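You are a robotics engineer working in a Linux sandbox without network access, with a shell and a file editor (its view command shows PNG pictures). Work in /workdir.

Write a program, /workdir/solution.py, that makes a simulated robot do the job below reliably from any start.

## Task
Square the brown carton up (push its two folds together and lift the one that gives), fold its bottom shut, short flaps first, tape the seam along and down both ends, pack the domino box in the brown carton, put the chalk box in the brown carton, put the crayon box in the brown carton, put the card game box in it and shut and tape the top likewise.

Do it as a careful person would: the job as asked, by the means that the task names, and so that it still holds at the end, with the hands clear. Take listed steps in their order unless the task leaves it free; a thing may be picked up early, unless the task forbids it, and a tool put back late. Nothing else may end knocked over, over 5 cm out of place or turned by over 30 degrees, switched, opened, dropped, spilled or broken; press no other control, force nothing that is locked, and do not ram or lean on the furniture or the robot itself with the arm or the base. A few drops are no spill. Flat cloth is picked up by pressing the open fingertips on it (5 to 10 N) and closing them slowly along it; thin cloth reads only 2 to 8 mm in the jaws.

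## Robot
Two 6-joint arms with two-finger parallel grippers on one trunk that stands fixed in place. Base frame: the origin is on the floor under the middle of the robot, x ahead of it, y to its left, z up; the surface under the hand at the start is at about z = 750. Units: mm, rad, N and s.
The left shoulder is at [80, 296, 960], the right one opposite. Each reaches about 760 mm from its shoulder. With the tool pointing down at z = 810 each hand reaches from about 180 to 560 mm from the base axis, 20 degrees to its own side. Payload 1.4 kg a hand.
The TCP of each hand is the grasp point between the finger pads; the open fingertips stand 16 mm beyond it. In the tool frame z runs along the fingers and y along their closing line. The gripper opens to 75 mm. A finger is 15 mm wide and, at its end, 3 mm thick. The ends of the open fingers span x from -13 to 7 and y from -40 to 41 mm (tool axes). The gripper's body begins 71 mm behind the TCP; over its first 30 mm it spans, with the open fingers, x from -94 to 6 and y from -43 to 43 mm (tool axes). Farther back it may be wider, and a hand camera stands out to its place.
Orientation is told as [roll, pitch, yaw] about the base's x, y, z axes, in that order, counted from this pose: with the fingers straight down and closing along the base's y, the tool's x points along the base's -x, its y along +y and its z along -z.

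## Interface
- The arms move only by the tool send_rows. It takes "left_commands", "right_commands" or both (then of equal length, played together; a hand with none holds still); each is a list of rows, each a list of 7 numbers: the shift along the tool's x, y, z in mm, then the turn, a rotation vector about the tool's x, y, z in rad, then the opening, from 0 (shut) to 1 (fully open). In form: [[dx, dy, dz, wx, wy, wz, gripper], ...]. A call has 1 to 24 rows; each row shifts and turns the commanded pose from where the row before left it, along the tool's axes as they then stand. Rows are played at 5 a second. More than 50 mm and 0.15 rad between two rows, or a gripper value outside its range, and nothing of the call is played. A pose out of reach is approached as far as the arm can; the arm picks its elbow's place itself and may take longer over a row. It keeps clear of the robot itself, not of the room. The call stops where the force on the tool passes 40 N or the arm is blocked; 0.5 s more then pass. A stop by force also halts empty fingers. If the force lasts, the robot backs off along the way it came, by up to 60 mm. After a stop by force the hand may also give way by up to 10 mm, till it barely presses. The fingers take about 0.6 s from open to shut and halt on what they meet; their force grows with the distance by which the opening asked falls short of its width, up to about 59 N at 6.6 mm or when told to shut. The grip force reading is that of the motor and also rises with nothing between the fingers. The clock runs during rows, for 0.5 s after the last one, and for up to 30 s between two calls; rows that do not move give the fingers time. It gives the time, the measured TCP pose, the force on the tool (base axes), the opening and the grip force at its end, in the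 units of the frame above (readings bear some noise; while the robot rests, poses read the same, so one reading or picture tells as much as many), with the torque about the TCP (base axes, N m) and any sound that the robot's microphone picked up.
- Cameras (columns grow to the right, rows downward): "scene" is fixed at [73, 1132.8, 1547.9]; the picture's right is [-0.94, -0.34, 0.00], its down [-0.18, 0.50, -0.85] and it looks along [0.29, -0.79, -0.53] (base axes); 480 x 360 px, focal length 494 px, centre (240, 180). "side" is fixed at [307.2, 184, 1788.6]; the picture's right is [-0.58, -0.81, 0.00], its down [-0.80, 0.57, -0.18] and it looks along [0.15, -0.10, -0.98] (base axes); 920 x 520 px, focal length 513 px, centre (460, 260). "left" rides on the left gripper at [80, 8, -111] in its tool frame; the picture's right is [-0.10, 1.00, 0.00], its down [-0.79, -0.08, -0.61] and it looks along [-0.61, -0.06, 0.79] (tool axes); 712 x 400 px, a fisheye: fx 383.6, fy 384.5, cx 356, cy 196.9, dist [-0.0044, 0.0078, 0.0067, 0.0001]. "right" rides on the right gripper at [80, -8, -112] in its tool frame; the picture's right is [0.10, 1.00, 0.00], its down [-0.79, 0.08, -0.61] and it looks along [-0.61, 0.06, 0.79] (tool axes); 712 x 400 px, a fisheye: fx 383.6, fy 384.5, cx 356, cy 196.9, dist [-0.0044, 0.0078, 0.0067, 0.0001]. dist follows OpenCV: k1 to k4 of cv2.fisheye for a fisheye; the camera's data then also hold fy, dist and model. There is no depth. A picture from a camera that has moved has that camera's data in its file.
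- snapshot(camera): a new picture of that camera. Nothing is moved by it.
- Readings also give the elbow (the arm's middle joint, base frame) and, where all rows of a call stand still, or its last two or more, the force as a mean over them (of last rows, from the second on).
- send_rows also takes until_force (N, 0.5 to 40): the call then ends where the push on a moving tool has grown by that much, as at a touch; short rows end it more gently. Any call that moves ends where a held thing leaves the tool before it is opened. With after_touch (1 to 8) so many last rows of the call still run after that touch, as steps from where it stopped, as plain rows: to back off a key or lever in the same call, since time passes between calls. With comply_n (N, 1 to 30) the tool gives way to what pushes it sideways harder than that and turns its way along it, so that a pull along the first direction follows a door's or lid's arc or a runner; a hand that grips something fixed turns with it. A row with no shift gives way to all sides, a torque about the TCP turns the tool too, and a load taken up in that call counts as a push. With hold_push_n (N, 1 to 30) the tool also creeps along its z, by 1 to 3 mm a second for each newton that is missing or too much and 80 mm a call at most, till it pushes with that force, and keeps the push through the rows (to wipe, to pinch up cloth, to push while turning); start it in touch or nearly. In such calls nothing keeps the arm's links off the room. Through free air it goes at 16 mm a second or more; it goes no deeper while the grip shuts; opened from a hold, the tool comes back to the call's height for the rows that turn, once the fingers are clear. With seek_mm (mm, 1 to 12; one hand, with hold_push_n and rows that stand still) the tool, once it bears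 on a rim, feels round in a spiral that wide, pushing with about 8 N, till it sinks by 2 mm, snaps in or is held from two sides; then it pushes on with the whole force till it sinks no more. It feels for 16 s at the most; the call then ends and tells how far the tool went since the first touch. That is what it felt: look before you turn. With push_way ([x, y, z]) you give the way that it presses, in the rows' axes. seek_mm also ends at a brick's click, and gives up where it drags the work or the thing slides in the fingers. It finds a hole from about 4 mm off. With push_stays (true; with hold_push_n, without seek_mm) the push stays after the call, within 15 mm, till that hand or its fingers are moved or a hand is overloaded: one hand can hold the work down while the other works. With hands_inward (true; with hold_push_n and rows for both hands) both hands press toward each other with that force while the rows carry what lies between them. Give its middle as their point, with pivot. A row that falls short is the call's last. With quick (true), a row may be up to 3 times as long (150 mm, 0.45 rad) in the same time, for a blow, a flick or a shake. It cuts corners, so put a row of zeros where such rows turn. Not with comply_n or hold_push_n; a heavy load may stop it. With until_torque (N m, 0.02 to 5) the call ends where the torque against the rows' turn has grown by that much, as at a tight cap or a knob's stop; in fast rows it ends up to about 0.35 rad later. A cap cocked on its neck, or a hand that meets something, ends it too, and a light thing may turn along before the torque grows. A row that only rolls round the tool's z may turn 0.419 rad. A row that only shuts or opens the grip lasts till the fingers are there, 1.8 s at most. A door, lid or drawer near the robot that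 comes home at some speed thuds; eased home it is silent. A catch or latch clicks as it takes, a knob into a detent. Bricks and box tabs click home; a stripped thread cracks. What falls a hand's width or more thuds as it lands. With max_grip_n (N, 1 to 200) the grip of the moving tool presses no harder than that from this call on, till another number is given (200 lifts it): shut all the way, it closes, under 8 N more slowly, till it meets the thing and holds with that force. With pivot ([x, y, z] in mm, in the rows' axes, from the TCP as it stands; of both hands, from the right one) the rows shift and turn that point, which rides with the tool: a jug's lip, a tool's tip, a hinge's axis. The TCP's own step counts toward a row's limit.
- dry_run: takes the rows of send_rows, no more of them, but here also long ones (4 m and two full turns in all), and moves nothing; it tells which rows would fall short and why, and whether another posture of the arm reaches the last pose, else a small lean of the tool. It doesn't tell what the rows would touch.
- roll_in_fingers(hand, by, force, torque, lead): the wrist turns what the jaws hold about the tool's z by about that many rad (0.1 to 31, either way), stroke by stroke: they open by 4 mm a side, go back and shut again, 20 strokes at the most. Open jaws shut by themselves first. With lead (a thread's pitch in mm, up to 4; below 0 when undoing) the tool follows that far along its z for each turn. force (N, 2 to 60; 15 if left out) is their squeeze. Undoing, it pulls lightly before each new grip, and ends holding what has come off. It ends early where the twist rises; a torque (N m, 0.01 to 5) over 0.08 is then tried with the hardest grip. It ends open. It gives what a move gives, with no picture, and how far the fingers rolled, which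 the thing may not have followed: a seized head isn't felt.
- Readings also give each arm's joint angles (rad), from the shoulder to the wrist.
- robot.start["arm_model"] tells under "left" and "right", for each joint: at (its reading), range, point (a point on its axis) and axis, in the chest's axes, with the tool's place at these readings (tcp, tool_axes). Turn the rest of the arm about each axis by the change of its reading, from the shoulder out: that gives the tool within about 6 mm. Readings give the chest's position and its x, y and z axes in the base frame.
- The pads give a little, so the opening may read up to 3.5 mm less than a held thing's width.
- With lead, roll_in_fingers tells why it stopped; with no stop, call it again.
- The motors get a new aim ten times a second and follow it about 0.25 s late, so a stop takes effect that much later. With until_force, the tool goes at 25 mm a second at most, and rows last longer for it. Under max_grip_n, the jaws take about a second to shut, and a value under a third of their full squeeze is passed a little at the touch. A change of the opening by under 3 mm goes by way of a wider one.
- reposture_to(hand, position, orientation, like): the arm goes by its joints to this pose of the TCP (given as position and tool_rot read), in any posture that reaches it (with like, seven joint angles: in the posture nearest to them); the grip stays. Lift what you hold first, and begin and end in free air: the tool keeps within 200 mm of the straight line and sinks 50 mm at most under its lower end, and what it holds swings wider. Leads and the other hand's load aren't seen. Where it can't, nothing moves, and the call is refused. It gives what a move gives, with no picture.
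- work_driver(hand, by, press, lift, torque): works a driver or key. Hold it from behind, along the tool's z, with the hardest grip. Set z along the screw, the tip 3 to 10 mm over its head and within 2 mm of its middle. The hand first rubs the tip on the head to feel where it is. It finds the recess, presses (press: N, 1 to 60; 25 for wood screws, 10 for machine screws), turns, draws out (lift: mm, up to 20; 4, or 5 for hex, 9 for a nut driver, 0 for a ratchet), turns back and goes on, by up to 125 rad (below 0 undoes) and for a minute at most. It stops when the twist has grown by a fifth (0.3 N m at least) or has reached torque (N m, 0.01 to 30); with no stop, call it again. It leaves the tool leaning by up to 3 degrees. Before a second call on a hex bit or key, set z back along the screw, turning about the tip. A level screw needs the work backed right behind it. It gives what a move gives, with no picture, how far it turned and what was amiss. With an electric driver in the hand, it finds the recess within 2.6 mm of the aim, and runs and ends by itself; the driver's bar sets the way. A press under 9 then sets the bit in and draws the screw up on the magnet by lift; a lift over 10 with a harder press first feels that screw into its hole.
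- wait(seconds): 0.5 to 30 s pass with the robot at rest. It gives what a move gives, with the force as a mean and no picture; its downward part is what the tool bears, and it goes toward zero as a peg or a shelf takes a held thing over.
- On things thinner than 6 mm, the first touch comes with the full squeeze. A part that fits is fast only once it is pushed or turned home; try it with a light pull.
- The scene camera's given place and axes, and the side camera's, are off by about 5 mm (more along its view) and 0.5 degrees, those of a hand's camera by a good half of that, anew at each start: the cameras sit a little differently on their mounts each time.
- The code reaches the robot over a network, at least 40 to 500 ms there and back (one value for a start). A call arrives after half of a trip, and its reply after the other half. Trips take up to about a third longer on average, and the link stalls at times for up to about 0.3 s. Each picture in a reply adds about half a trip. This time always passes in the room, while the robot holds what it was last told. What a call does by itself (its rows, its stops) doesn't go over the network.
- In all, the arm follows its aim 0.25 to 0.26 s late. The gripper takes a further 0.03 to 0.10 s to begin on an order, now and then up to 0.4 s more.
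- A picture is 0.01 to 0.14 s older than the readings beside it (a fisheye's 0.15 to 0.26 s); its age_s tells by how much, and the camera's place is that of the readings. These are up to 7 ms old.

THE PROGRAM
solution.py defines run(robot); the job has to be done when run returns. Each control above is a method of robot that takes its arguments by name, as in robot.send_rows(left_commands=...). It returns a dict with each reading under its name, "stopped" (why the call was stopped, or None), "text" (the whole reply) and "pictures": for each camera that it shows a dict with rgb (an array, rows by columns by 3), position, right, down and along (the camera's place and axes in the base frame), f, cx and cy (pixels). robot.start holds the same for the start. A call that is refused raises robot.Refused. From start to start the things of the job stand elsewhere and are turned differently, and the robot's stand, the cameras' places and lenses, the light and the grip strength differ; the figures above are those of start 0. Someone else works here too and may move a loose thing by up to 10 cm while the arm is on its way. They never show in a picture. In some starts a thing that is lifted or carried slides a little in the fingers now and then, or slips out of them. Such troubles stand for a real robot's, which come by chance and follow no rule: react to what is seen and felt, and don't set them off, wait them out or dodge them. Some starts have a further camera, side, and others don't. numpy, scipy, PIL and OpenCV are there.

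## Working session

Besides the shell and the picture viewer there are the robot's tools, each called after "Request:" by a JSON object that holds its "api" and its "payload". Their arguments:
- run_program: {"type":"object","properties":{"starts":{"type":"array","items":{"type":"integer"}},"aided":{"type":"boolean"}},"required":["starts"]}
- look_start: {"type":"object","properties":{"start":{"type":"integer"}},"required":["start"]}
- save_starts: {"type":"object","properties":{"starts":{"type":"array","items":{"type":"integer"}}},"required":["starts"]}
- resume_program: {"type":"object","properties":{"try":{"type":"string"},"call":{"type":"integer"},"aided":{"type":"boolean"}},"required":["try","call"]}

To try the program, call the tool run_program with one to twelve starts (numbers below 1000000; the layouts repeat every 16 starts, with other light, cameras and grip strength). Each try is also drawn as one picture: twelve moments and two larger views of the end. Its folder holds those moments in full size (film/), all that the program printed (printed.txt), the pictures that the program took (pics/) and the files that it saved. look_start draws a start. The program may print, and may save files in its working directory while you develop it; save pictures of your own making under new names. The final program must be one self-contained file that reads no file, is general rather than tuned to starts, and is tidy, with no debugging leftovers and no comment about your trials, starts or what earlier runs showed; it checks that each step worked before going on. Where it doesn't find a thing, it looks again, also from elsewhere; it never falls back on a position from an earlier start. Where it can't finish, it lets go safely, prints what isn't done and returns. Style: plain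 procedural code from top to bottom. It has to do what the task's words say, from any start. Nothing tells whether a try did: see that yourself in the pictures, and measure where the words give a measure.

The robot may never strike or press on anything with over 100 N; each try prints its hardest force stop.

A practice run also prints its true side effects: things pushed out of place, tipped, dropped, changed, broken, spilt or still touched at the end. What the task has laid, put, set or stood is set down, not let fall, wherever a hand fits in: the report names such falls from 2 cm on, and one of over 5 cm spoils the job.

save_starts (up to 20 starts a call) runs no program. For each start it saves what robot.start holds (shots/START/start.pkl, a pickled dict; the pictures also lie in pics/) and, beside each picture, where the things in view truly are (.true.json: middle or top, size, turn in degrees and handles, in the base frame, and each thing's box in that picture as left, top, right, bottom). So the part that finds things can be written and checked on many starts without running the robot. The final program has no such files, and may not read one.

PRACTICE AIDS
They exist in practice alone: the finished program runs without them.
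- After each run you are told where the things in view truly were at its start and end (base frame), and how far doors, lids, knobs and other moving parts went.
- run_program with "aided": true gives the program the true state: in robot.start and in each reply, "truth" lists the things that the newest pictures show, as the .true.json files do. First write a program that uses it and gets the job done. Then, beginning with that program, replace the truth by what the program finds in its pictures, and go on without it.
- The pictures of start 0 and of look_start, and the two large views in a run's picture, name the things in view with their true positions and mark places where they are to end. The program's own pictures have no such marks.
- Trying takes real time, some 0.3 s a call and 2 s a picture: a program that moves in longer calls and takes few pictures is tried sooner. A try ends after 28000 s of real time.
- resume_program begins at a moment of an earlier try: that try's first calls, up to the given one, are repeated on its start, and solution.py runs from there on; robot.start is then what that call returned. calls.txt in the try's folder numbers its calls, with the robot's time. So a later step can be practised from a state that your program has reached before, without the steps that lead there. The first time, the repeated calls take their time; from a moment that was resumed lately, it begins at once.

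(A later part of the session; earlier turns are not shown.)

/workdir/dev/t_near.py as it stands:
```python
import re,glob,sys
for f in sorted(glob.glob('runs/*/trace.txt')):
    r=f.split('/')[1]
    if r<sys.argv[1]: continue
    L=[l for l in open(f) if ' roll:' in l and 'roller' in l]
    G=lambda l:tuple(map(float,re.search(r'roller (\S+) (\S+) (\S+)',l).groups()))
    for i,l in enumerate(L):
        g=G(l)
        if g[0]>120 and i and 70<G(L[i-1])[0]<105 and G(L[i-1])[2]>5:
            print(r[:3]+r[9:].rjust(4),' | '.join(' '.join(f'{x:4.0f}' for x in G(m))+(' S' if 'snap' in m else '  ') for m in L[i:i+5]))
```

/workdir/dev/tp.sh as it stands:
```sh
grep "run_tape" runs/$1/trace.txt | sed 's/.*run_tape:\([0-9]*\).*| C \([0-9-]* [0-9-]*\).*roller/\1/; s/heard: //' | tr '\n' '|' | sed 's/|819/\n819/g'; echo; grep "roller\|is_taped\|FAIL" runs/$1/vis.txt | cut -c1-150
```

```bash
cd /workdir; python3 dev/t_near.py 069 | sort -k4,4n | cut -c1-110; for s in 148 155; do grep -E "left the tool|red  " runs/069_start$s/trace.txt | sed 's/| C [^t]*top[^t]*th [0-9]* b [^t]*t [-?0-9]* [-?0-9]* [-?0-9]* [-?0-9]*//' | cut -c1-200 | tail -8; done
```

```text
069 150  134   -5  -21   |  116   -2  -19   |  116    7  -38   |  116    7  -58   |  115    8  -60 S
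069 150  132   -4  -21   |  115    3  -20   |  115    8  -37   |  116    9  -55 S |  116    9  -58 S
069 146  131   -2  -18   |  116    2  -18   |  115    4  -35   |  116    6  -55 S |  117    9  -57 S
069 154  134   -2  -20   |  117   -1  -21   |  116    7  -39   |  117    5  -59 S |  116    8  -61 S
069 151  135   -1  -20   |  115   -1  -18   |  115    4  -37   |  115    6  -55   |  116    5  -59 S
069 154  135   -1  -18   |  115   -1  -18   |  115    4  -37   |  116    5  -56   |  117    8  -59 S
069 158  132   -1  -17   |  114    0  -17   |  114    7  -36   |  115    9  -55 S |  116   11  -58 S
069 144  128   -0  -21   |  115    6  -20   |  116    9  -41   |  115   11  -58   |  117   11  -63 S
069 146  130   -0  -18   |  116    3  -16   |  115    7  -36   |  116    8  -54   |  115   11  -57 S
069 157  134    0  -17   |  117    3  -16   |  115    6  -36   |  115    8  -54 S |  117   10  -57 S
069 155  129    1  -23   |  115    4  -23   |  115   12  -41   |  115   12  -59   |  116   10  -64 S
069 157  134    1  -14   |  116   -2  -14   |  115    5  -34   |  117    6  -51   |  116   10  -55 S
069 158  133    1  -18   |  115    7  -17   |  115    9  -36   |  115   12  -54   |  116   12  -58 S
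069 152  135    2  -18   |  114   -1  -16   |  115    4  -37   |  116    7  -55   |  116   10  -57 S
069 145  133    3  -20   |  115    4  -19   |  116   10  -39   |  115   13  -55 S |  115   12  -60 S
069 144  123    4  -18   |  116   10  -21   |  115   12  -40   |  116   13  -58 S |  116   13  -60 S
069 151  134    4  -17   |  115    1  -16   |  115    6  -35   |  115    9  -54 S |  116   10  -55 S
069 152  135    4  -18   |  116    0  -18   |  115    4  -39   |  116    5  -58 S |  116    9  -58 S
069 145  134    6  -20   |  116    8  -19   |  115   12  -37   |  116   15  -56   |  115   15  -60 S
2 t4 lookouts:105<survey:620 l[-0 0 -1 F -2 0 -1 w75] r[1 1 0 F 1 1 1 w75]  red  398 -250 788 y0 t0 
206 t332 lay_gun:745<take_gun:776 r[-0 -0 2 F -1 -0 -1 w22]  red  519 -300 789 y60 t0 
227 t359 apply_tape:875<tape_seam:897 r[-7 -221 -132 F 0 -0 0 w0]  heard: thud stopped in row 14 (right hand): the held thing left the tool; the commanded pose is now the measured one
229 t361 back_off:9<tape_seam:897 r[1 0 -1 F -0 1 0 w19]  red  654 -325 780 y121 t2 
2 t3 lookouts:105<survey:620 l[0 0 -0 F -1 0 0 w75] r[1 2 -0 F 2 0 1 w75]  red  498 -300 788 y0 t0 
174 t280 lay_gun:745<take_gun:776 r[1 -2 0 F -0 -0 -0 w22]  red  526 -357 788 y50 t0 
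236 t393 lay_gun:745<put_gun_down:781 r[2 -2 1 F 1 0 2 w22]  red  530 -360 788 y51 t0 
501 t752 apply_tape:875<tape_seam:897 r[-43 -271 -125 F -1 -0 -1 w0]  stopped in row 9 (right hand): the held thing left the tool; the commanded pose is now the measured one
503 t754 back_off:9<tape_seam:897 r[0 0 -0 F 0 -0 -0 w19]  red  515 -576 779 y48 t0 
```

```bash
cd /workdir && ls && wc -l src/*.py && cat src/a_motion.py
```

```text
dev
pics
runs
shots
solution.py
src
src_v1
src_v10
src_v11
src_v2
src_v3
src_v4
src_v5
src_v6
src_v7
src_v8
src_v9
start0
v
  489 src/a_motion.py
  629 src/b_vision.py
 1015 src/c_steps.py
 2133 total
"""Squares up a flat carton, tapes its bottom, packs four boxes in it and tapes its top.

Lengths are in mm, forces in N and angles in degrees, apart from joint angles (rad).
An aim is (position, axes, opening, force): a pose of a hand and the force it is to exert there.
"""
import re
from contextlib import suppress
from functools import partial
from itertools import chain, product
from math import acos, asin, atan2, cos, degrees, hypot, pi, radians, sin

import cv2
import numpy as np
from scipy.linalg import block_diag
from scipy.spatial.transform import Rotation

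ZERO = np.zeros(3)
UP = np.array([0., 0., 1.])
HANDS = ('left', 'right')
CAMERAS = HANDS + ('scene', 'side')
SIDE = {'left': 1, 'right': -1}

ARM_BASE = {'left': np.array([60., 300., 960.]), 'right': np.array([60., -300., 960.])}
JOINT_LOW = np.array([-2.58, -1.536, 0.35, -1.536, -1.536, -2.059])
JOINT_HIGH = np.array([2.58, 2.059, 3.054, 1.536, 1.536, 2.059])
JOINT_STIFFNESS = np.array([80., 80., 80., 10., 10., 10.])
MOST_JOINT_LAG = 0.44
STRAIGHT_ELBOW = atan2(60, 245)
GAUGED_JOINTS = np.array([0., 0.8, 1.1, 1.24, 0., 0.])
WRIST_TO_TCP = np.array([44., 0., 166.3])
HAND_OUTLINE = np.array([(x, y, z) for x in (-94, -44, 6) for y in (-43, 43) for z in (-71, -101)]
                        + [(x, y, z) for x, z in ((98, -105), (98, -135), (-94, -55), (-50, -30)) for y in (-14, 14)]
                        + [(40, 0, -117), (-80, 0, -170), (-10, 0, -170), (-44, 0, -235), (0, 40, 16), (0, -40, 16)], float)
BEAM = (np.array([40., 0., 0.]), 0., (240., 840.), 885.)
NOTHING = (ZERO, 0., (1., 1.), 0.)

BOARD_TOP = 759.
BOARD_SIZE = (400., 880.)
LENGTH, WIDTH, HEIGHT, FLAP = 203.4, 143.4, 94., 70.
# The carton's postures; those in which it stands are told by the height of its middle.
LYING, ON_SIDE, BOTTOM_UP_Z, UPRIGHT_Z = 'lying', 'on its side', BOARD_TOP + 121, BOARD_TOP + 52.3
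# Angles of the four upper flaps: shut, and as they spring back from there.
SHUT, SPRUNG = (90., 90., 90., 90.), (53., 88., 53., 88.)
TAPING_HEADING = 153.
CREASE_TIME = 8.
CLAMP_FORCE = 6.
BOX_GRIP = 30.
BOXES = {'domino box': (115., 46., 36.), 'chalk box': (85., 45., 30.),
         'crayon box': (95., 50., 28.), 'card game box': (82., 54., 24.)}
# For each box: its place along the carton, and the hand's pitch as it grips.
PACKING = {'domino box': (58., 8), 'chalk box': (-58., 20), 'crayon box': (0., 20), 'card game box': (0., 0)}

GUN_HUB = np.array([-110., 57.5, 0.])
GUN_HANDLE = np.array([-195., 32., -3.])
GUN_OUTLINE = np.array([(x, y, z) for x, y in ((12, 0), (-12, 35), (-60, 80), (-110, 112), (-110, 0), (-290, 32))
                        for z in (-25, 25)], float)
GUN_LYING_Z = BOARD_TOP + 27
# Grips on the gun's handle: whether the hand's camera is toward the roller (1) or not (-1), and the fingers' lean toward it.
TAPING_GRIP, CARRYING_GRIP = (1, 15), (-1, 12)
GUN_GRIPS = (CARRYING_GRIP, TAPING_GRIP, (-1, 0), (1, 0), (1, -10), (-1, -10), (-1, 24), (1, -20), (1, -30))

# Brightness, warmth (red against blue) and greenness of a colour.
CHANNELS = np.array([[1, 1, 1], [1, 0, -1], [-0.577, 1.154, -0.577]])
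# Hue, its tolerance, and the least strength of a colour.
COLOURS = {'cardboard': (2, 20, 0.085), 'tape': (1, 10, 0.235), 'red': (-26, 13, 0.2), 'domino box': (-26, 14, 0.16),
           'chalk box': (95, 30, 0.08), 'crayon box': (20, 11, 0.24), 'card game box': (185, 25, 0.1)}
# Things whose outline is found by their hue; of the others, edges of any kind are taken.
EDGE_HUES = {'mat': 180, **{colour: COLOURS[colour][0] for colour in ('red', *BOXES)}}
# How far a camera may be off: in its mount (place, turn) and its arm's joints, and from one picture to the next.
FIXED_FAULTS = np.array([3., 3., 5., 0.35, 0.35, 0.35, 0, 0, 0, 0, 0, 0])
HAND_FAULTS = np.array([2., 2., 3., 0.25, 0.25, 0.25, 0.35, 0.25, 0.5, 2.2, 1.6, 2.])
FIXED_JITTER, HAND_JITTER = np.repeat([1., 0.08], 3), np.repeat([2., 0.4], 3)
# Joint angles of the left arm from which its camera overlooks the board; the right arm takes the mirror image.
LOOKOUTS = np.array([(-0.3, 0., 1.6, 1.45, 0., 0.), (-0.15, -0.15, 1.95, 1.5, 0., 0.), (-0.2, 0.2, 1.6, 1.45, 0.35, -0.9),
                     (-0.35, 0.1, 1.6, 1.5, -0.3, 0.8), (-0.35, 0.5, 1.5, 1.3, 0., 0.), (0.1, 0., 1.5, 1.5, 0., 0.)])
NO_SHAPE = np.zeros((0, 4, 3))
LINK = 45 * np.vstack([np.eye(3), -np.eye(3), np.array(list(product((-0.6, 0.6), repeat=3)))])

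arms = {}
world = {}


class Trouble(Exception):
    """A step could not be carried through."""


class Stopped(Trouble):
    """A move could not be made to its end."""


# ---------------------------------------------------------------- geometry

def vec(*parts):
    return np.array(parts, float)


def unit(v):
    return v / np.linalg.norm(v)


def flat(v):
    return vec(v[0], v[1], 0)


def bearing(v):
    return degrees(atan2(v[1], v[0]))


def heading(angle):
    return vec(cos(radians(angle)), sin(radians(angle)), 0)


def wrapped(angle, period=360.):
    return (angle + period / 2) % period - period / 2


def about_x(angle):
    c, s = cos(radians(angle)), sin(radians(angle))
    return np.array([[1, 0, 0], [0, c, -s], [0, s, c]])


def about_y(angle):
    c, s = cos(radians(angle)), sin(radians(angle))
    return np.array([[c, 0, s], [0, 1, 0], [-s, 0, c]])


def about_z(angle):
    c, s = cos(radians(angle)), sin(radians(angle))
    return np.array([[c, -s, 0], [s, c, 0], [0, 0, 1]])


def about(axis, angle):
    return Rotation.from_rotvec(axis * radians(angle)).as_matrix()


def turn_between(a, b):
    return Rotation.from_matrix(a.T @ b).as_rotvec()


def blend(a, b, share):
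    return a @ Rotation.from_rotvec(turn_between(a, b) * share).as_matrix()


def axes(z, x):
    z = unit(z)
    x = unit(x - z * (x @ z))
    return np.column_stack([x, np.cross(z, x), z])


def block(low, high):
    return np.array([(x, y, z) for x in (low[0], high[0]) for y in (low[1], high[1]) for z in (low[2], high[2])], float)


def box_corners(name, centre, yaw):
    length, width, height = world['sizes'][name]
    return flat(centre) + block((-length / 2, -width / 2, BOARD_TOP), (length / 2, width / 2, BOARD_TOP + height)) @ about_z(yaw).T


def leaning(way, lean):
    """Tool axes that point down and by lean toward way, with the camera on the low side."""
    return axes(way * sin(radians(lean)) - UP * cos(radians(lean)), -way - UP * 0.5)


def fingertip(point, tool, opening=0., force=ZERO, edge=-3.):
    """The aim that puts the fingers' ends, at x = edge, on a point."""
    return point - tool @ vec(edge, 0, 16), tool, opening, force


def shifted(aim, shift):
    return aim[0] + shift, aim[1], aim[2], ZERO


def backed(aim, distance):
    return shifted(aim, -aim[1][:, 2] * distance)


# ---------------------------------------------------------------- arm model

def arm_chain(hand, joints):
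    """Pose of the tool, and each joint's axis and a point on it."""
    j = np.degrees(joints)
    turret = about_z(j[0])
    shoulder = ARM_BASE[hand] + turret[:, 0] * 20
    elbow = shoulder + (turret @ about_y(j[1]))[:, 2] * 264
    fore = elbow + turret @ about_y(j[1] + j[2]) @ vec(-60, 0, 245)
    pitched = turret @ about_y(j[1] + j[2] + j[3])
    wrist = fore + pitched[:, 2] * 74
    tool = pitched @ about_x(j[4]) @ about_z(j[5])
    hinges = [(UP, ARM_BASE[hand]), (turret[:, 1], shoulder), (turret[:, 1], elbow), (turret[:, 1], fore),
              (pitched[:, 0], wrist), (tool[:, 2], wrist)]
    return wrist + tool @ WRIST_TO_TCP, tool, hinges


def arm_joints(hand, position, tool):
    """Joint angles for a pose; for a pose that is too far off, the elbow is bent past straight."""
    wrist = position - tool @ WRIST_TO_TCP - ARM_BASE[hand]
    local = about_z(-bearing(wrist)) @ tool
    sway = -asin(min(1., max(-1., local[1, 2])))
    pitch = atan2(local[0, 2], local[2, 2])
    rest = (about_y(degrees(pitch)) @ about_x(degrees(sway))).T @ local
    out, high = hypot(wrist[0], wrist[1]) - 20 - 74 * sin(pitch), wrist[2] - 74 * cos(pitch)
    upper, fore = 264., hypot(245, 60)
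    stretch = (out ** 2 + high ** 2 - upper ** 2 - fore ** 2) / (2 * upper * fore)
    bend = acos(min(1., max(-1., stretch))) - max(0., stretch - 1)
    shoulder = atan2(out, high) - atan2(fore * sin(bend), upper + fore * cos(bend))
    elbow = bend + STRAIGHT_ELBOW
    return vec(radians(bearing(wrist)), shoulder, elbow, wrapped(pitch - shoulder - elbow, 2 * pi), sway, atan2(rest[1, 0], rest[0, 0]))


def margin(hand, aim):
    """How far, in rad, the joints keep from their limits at an aim; of the arm's spare length, 50 mm count as 1 rad."""
    joints = arm_joints(hand, aim[0], aim[1]) - np.radians(world['faults'][hand][6:])
    spare, bend = np.minimum(joints - JOINT_LOW, JOINT_HIGH - joints), joints[2] - STRAIGHT_ELBOW
    return min(*spare[[0, 1, 3, 4, 5]], JOINT_HIGH[2] - joints[2], 2.6 * bend, 1.3 * bend ** 2)


def within_reach(hand, aim, axis=None):
    """The aim, tilted outward about the fingers' ends by as little as the arm needs."""
    tip = aim[0] + aim[1][:, 2] * 16
    if axis is None:
        axis = np.cross(unit(flat(tip - ARM_BASE[hand])), UP)
    tried = []
    for tilt in range(0, 60, 3):
        tool = about(axis, tilt) @ aim[1]
        tried.append((tip - tool[:, 2] * 16, tool, aim[2], aim[3]))
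        if margin(hand, tried[-1]) > 0.2:
            break
    return max(tried, key=partial(margin, hand))


def hover(hand, aim, height):
    return within_reach(hand, shifted(aim, UP * height))


def arm_errors(hand):
    """By how much the joints truly stand beyond their readings, and the shift that hides this where the arm was gauged."""
    offsets = np.radians(world['faults'][hand][6:])
    return offsets, arm_chain(hand, GAUGED_JOINTS)[0] - arm_chain(hand, GAUGED_JOINTS + offsets)[0]


def sprung_pose(hand, aim):
    """The pose to command so that the soft joints reach the aim, give its force and carry the hand's load."""
    position, tool, _, force = aim
    load, torque = arms['load'][hand], ZERO
    if load is not None:
        weight, centre, contact = load
        torque = np.cross(tool @ centre, UP * weight) + np.cross(tool @ contact, force)
        force = force + UP * weight
    offsets, shift = arm_errors(hand)
    joints = arm_joints(hand, position - shift, tool)
    efforts = [axis @ (np.cross(position - point, force) + torque) / 1000 for axis, point in arm_chain(hand, joints)[2]]
    joints = joints + np.array(efforts) / JOINT_STIFFNESS - offsets
    joints += vec(0, -0.5, 1, -0.5, 0, 0) * max(0., JOINT_LOW[2] + 0.01 - joints[2])
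    return arm_chain(hand, np.clip(joints, JOINT_LOW + 0.01, JOINT_HIGH - 0.01))[:2]


def hardest_push(hand, way):
    """The force along a way at which a joint would lag so far that the arm counts as blocked."""
    position, tool = arms['aim'][hand][:2]
    hinges = arm_chain(hand, arm_joints(hand, position, tool))[2]
    levers = np.abs([axis @ np.cross(position - point, way) / 1000 for axis, point in hinges])
    return MOST_JOINT_LAG / (levers / JOINT_STIFFNESS).max()


# ---------------------------------------------------------------- moving

def read_pose(hand):
    reply = arms['reply']
    tool = Rotation.from_euler('xyz', reply[hand + '_tool_rot']).as_matrix() @ np.diag([-1., 1., -1.])
    return np.array(reply[hand + '_position'], float), tool


def pose(hand):
    offsets, shift = arm_errors(hand)
    position, tool, _ = arm_chain(hand, arm_joints(hand, *read_pose(hand)) + offsets)
    return position + shift, tool


def tip_position(hand):
    position, tool = pose(hand)
    return position + tool @ vec(-3, 0, 16)


def jaw_width(hand):
    return arms['reply'][hand + '_gripper_width']


def accept_pose(hand, opening):
    arms['sent'][hand] = read_pose(hand)
    arms['aim'][hand] = (*pose(hand), opening, ZERO)


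def regain_pose(hand):
    """After a stop the commanded pose is known only roughly; set it anew, in free air."""
    if hand not in arms['astray']:
        return
    position, tool = sprung_pose(hand, arms['aim'][hand])
    angles = Rotation.from_matrix(tool @ np.diag([-1., 1., -1.])).as_euler('xyz')
    with suppress(arms['robot'].Refused):
        arms['reply'] = arms['robot'].reposture_to(hand=hand, position=position.tolist(), orientation=angles.tolist(),
                                                   like=list(arms['reply'][hand + '_joint angles']))
        arms['sent'][hand] = position, tool
        arms['astray'].discard(hand)


def move(step=30., rest=0, turn=0.12, grip_force=None, **ways):
    """Lead the named hands together through their lists of aims, in rows of at most step mm."""
    rows = {hand: [arms['aim'][hand]] for hand in ways}
    for leg in range(max(len(way) for way in ways.values())):
        spans = {hand: (rows[hand][-1], way[min(leg, len(way) - 1)]) for hand, way in ways.items()}
        count = 1
        for hand, (a, b) in spans.items():
            start, end = sprung_pose(hand, a), sprung_pose(hand, b)
            count = max(count, int(np.linalg.norm(end[0] - start[0]) / step + 0.999),
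                        int(np.linalg.norm(turn_between(start[1], end[1])) / turn + 0.999))
        for hand, (a, b) in spans.items():
            opening = a[2] if b[2] is None else b[2]
            rows[hand] += [(a[0] + (b[0] - a[0]) * k, blend(a[1], b[1], k), opening, a[3] + (b[3] - a[3]) * k)
                           for k in np.arange(1, count + 1) / count]
    for hand in ways:
        rows[hand] = rows[hand][1:] + [rows[hand][-1]] * rest
        if min(margin(hand, aim) for aim in rows[hand]) < -0.12:
            raise Stopped(f'the {hand} hand cannot reach')
    for first in range(0, max(map(len, rows.values())), 24):
        if not play({hand: rows[hand][first:first + 24] for hand in ways}, grip_force):
            if max(np.linalg.norm(arms['aim'][hand][0] - rows[hand][-1][0]) for hand in ways) > 30:
                raise Stopped('an arm fell short')
            return


def move_both(stations, **pace):
    move(**{hand: [station[hand] for station in stations] for hand in HANDS}, **pace)


def rows_to_commands(hand, rows):
    """The robot's commands for rows of aims, and the poses that it is told by them."""
    commands, poses = [], []
    position, tool = arms['sent'][hand]
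    for aim in rows:
        target = sprung_pose(hand, aim)
        shift, turn = tool.T @ (target[0] - position), turn_between(tool, target[1])
        shift *= min(1., 49.5 / (np.linalg.norm(shift) + 1e-9))
        turn *= min(1., 0.149 / (np.linalg.norm(turn) + 1e-9))
        position, tool = position + tool @ shift, tool @ Rotation.from_rotvec(turn).as_matrix()
        commands.append([*map(float, shift), *map(float, turn), float(aim[2])])
        poses.append((position, tool))
    return commands, poses


def play(rows, grip_force):
    """Send one call's rows of aims; gives whether all of them were reached."""
    call, poses = {'max_grip_n': grip_force} if grip_force else {}, {}
    for hand in rows:
        call[hand + '_commands'], poses[hand] = rows_to_commands(hand, rows[hand])
    reply = arms['reply'] = arms['robot'].send_rows(**call)
    short = re.search(r'out of reach\D*(\d+)', reply['text'])
    last = int(short[1]) - 1 if short else -1
    for hand in rows:
        arms['aim'][hand], arms['sent'][hand] = rows[hand][last], poses[hand][last]
        if reply['stopped']:
            accept_pose(hand, rows[hand][last][2])
        for distance, angle in re.findall(hand + r' hand out of reach.*?short by ([\d.]+) mm and ([\d.]+)', reply['text']):
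            (sent, sent_tool), (reached, tool) = arms['sent'][hand], read_pose(hand)
            arms['sent'][hand] = (sent + (reached - sent) * min(1., float(distance) / (np.linalg.norm(reached - sent) + 1e-6)),
                                  blend(sent_tool, tool, min(1., float(angle) / (np.linalg.norm(turn_between(sent_tool, tool)) + 1e-6))))
    if short or reply['stopped']:
        arms['astray'] = set(HANDS)
    if short and "robot's body" in reply['text']:
        arms['caution'] += 4
    if reply['stopped']:
        raise Stopped(reply['stopped'])
    return not short


def distance_to_block(points, centre, yaw, size, top):
    """How far each point lies outside an upright block; below 0 it is inside."""
    local = (points - flat(centre)) @ about_z(yaw)
    beyond = np.stack([abs(local[..., 0]) - size[0] / 2, abs(local[..., 1]) - size[1] / 2, local[..., 2] - top], -1)
    return np.linalg.norm(np.maximum(beyond, 0), axis=-1) + np.minimum(beyond.max(axis=-1), 0)


def left_fence():
    """The room left of the board, where tall things stand."""
    if world['board'] is None:
        return NOTHING
    centre, yaw = world['board']
    return centre + about_z(yaw) @ vec(100, BOARD_SIZE[1] / 2 + 225, 0), yaw, (560., 400.), 990.


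def hand_points(hand, position, tool):
    return position + np.vstack([HAND_OUTLINE, *arms['held'][hand]]) @ tool.T


def curve(controls, shares):
    a, b, c, d = controls
    return [a * (1 - k) ** 3 + 3 * b * k * (1 - k) ** 2 + 3 * c * k * k * (1 - k) + d * k ** 3 for k in shares]


def free_way(hand, goal, other_way):
    """Control points, in joint angles, of a way to an aim that bows up or aside as far as the obstacles need."""
    a, d = arm_joints(hand, *arms['aim'][hand][:2]), arm_joints(hand, *goal[:2])
    shares = np.linspace(0, 1, 16)
    other = HANDS[hand == 'left']
    others = np.array([hand_points(other, *arm_chain(other, joints)[:2]) for joints in curve(other_way, shares)])

    def cost(controls):
        way = curve(controls, shares)
        points = np.array([hand_points(hand, *arm_chain(hand, joints)[:2]) for joints in way])
        rooms = [distance_to_block(points, *obstacle).min(axis=1) for obstacle in (BEAM, world['bulk'], left_fence())]
        rooms.append(points[..., 2].min(axis=1) - BOARD_TOP - 60)
        rooms.append(np.linalg.norm(points[:, :, None] - others[:, None], axis=3).min(axis=(1, 2)) - 40)
        return (np.maximum(0, 40 - np.array(rooms)) ** 2).sum() + 60 * np.linalg.norm(np.diff(way, axis=0), axis=1).sum()

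    def options(joints, toward):
        plain = joints + (toward - joints) / 3
        bows = [vec(turn, -rise, -rise * bend, rise * (1 + bend) * keep, 0, 0) for turn in (0, 0.4, -0.4)
                for rise, bend, keep in ((0, 0, 0), (0.4, 0, 1), (0.3, 1, 0.5), (0.7, 0.3, 0.7))]
        return [plain] + [np.clip(joints + bow, JOINT_LOW + 0.05, JOINT_HIGH - 0.05) for bow in bows[1:]]

    controls = [a, options(a, d)[0], options(d, a)[0], d]
    for _ in range(2):
        controls = min(([a, b, controls[2], d] for b in options(a, d)), key=cost)
        controls = min(([a, controls[1], c, d] for c in options(d, a)), key=cost)
    return controls


def swing(**goals):
    """Take the named hands to their aims by the joints, through free air."""
    ways = {}
    for hand in HANDS:
        goal = goals.get(hand, arms['aim'][hand])
        ways[hand] = np.linspace(arm_joints(hand, *arms['aim'][hand][:2]), arm_joints(hand, *goal[:2]), 4)
    fine = np.linspace(0, 1, 60)
    effort = 1e-6
    for hand, goal in goals.items():
        ways[hand] = free_way(hand, goal, ways[HANDS[hand == 'left']])
        poses = [arm_chain(hand, joints)[:2] for joints in curve(ways[hand], fine)]
        effort = np.maximum(effort, [max(np.linalg.norm(b[0] - a[0]) / 42, np.linalg.norm(turn_between(a[1], b[1])) / 0.135)
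                                     for a, b in zip(poses, poses[1:])])
    done = np.concatenate([[0], np.cumsum(effort)])
    shares = np.interp(np.linspace(0, done[-1], int(done[-1]) + 2)[1:], done, fine)
    move(step=48, turn=0.147, **{hand: [(*arm_chain(hand, joints)[:2], goal[2], ZERO) for joints in curve(ways[hand], shares)]
                                 for hand, goal in goals.items()})
    for hand in goals:
        regain_pose(hand)


def settle(hand, aim, slack=2.):
    """Work off the joints' friction until the hand stands at the aim; gives the offset that it took."""
    offset = arms['aim'][hand][0] - aim[0]
    for _ in range(3):
        error = aim[0] - pose(hand)[0]
        if np.linalg.norm(error) < slack or np.linalg.norm(offset + error) > 20 or margin(hand, shifted(aim, offset + error)) < -0.1:
            break
        offset = offset + error
        move(**{hand: [shifted(aim, offset)]})
    return offset


def set_jaws(hand, opening, force=None):
    position, tool, _, push = arms['aim'][hand]
    move(rest=1, grip_force=force, **{hand: [(position, tool, opening, push)]})


def dwell(seconds):
    arms['reply'] = arms['robot'].wait(seconds=seconds)


def watch_aim(hand, spot):
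    """A raised pose, clear of the work, from which the hand's camera overlooks a spot."""
    joints = vec(radians(bearing(spot - ARM_BASE[hand])), -0.15, np.interp(world['bulk'][3], [870, 1000], [1.62, 1.4]), 1.47, 0, 0)
    return (*arm_chain(hand, joints)[:2], 1., ZERO)


def withdraw(*hands):
    swing(**{hand: watch_aim(hand, world['spot']) for hand in hands})


def make_way(hand, goal):
    """Turn the other arm aside if it stands where this one has to reach."""
    other = HANDS[hand == 'left']
    own = np.vstack([np.linspace(ARM_BASE[hand], goal[0], 12), goal[0] + HAND_OUTLINE @ goal[1].T / 2])

    def room(aim):
        return np.linalg.norm((hand_points(other, *aim[:2])[:, None] - own)[..., :2], axis=2).min()

    if room(arms['aim'][other]) < 130:
        aims = [watch_aim(other, ARM_BASE[other] + heading(SIDE[hand] * turn)) for turn in (40, 30, 20, 10, 0)]
        swing(**{other: next((aim for aim in aims if room(aim) > 140), aims[-1])})
```

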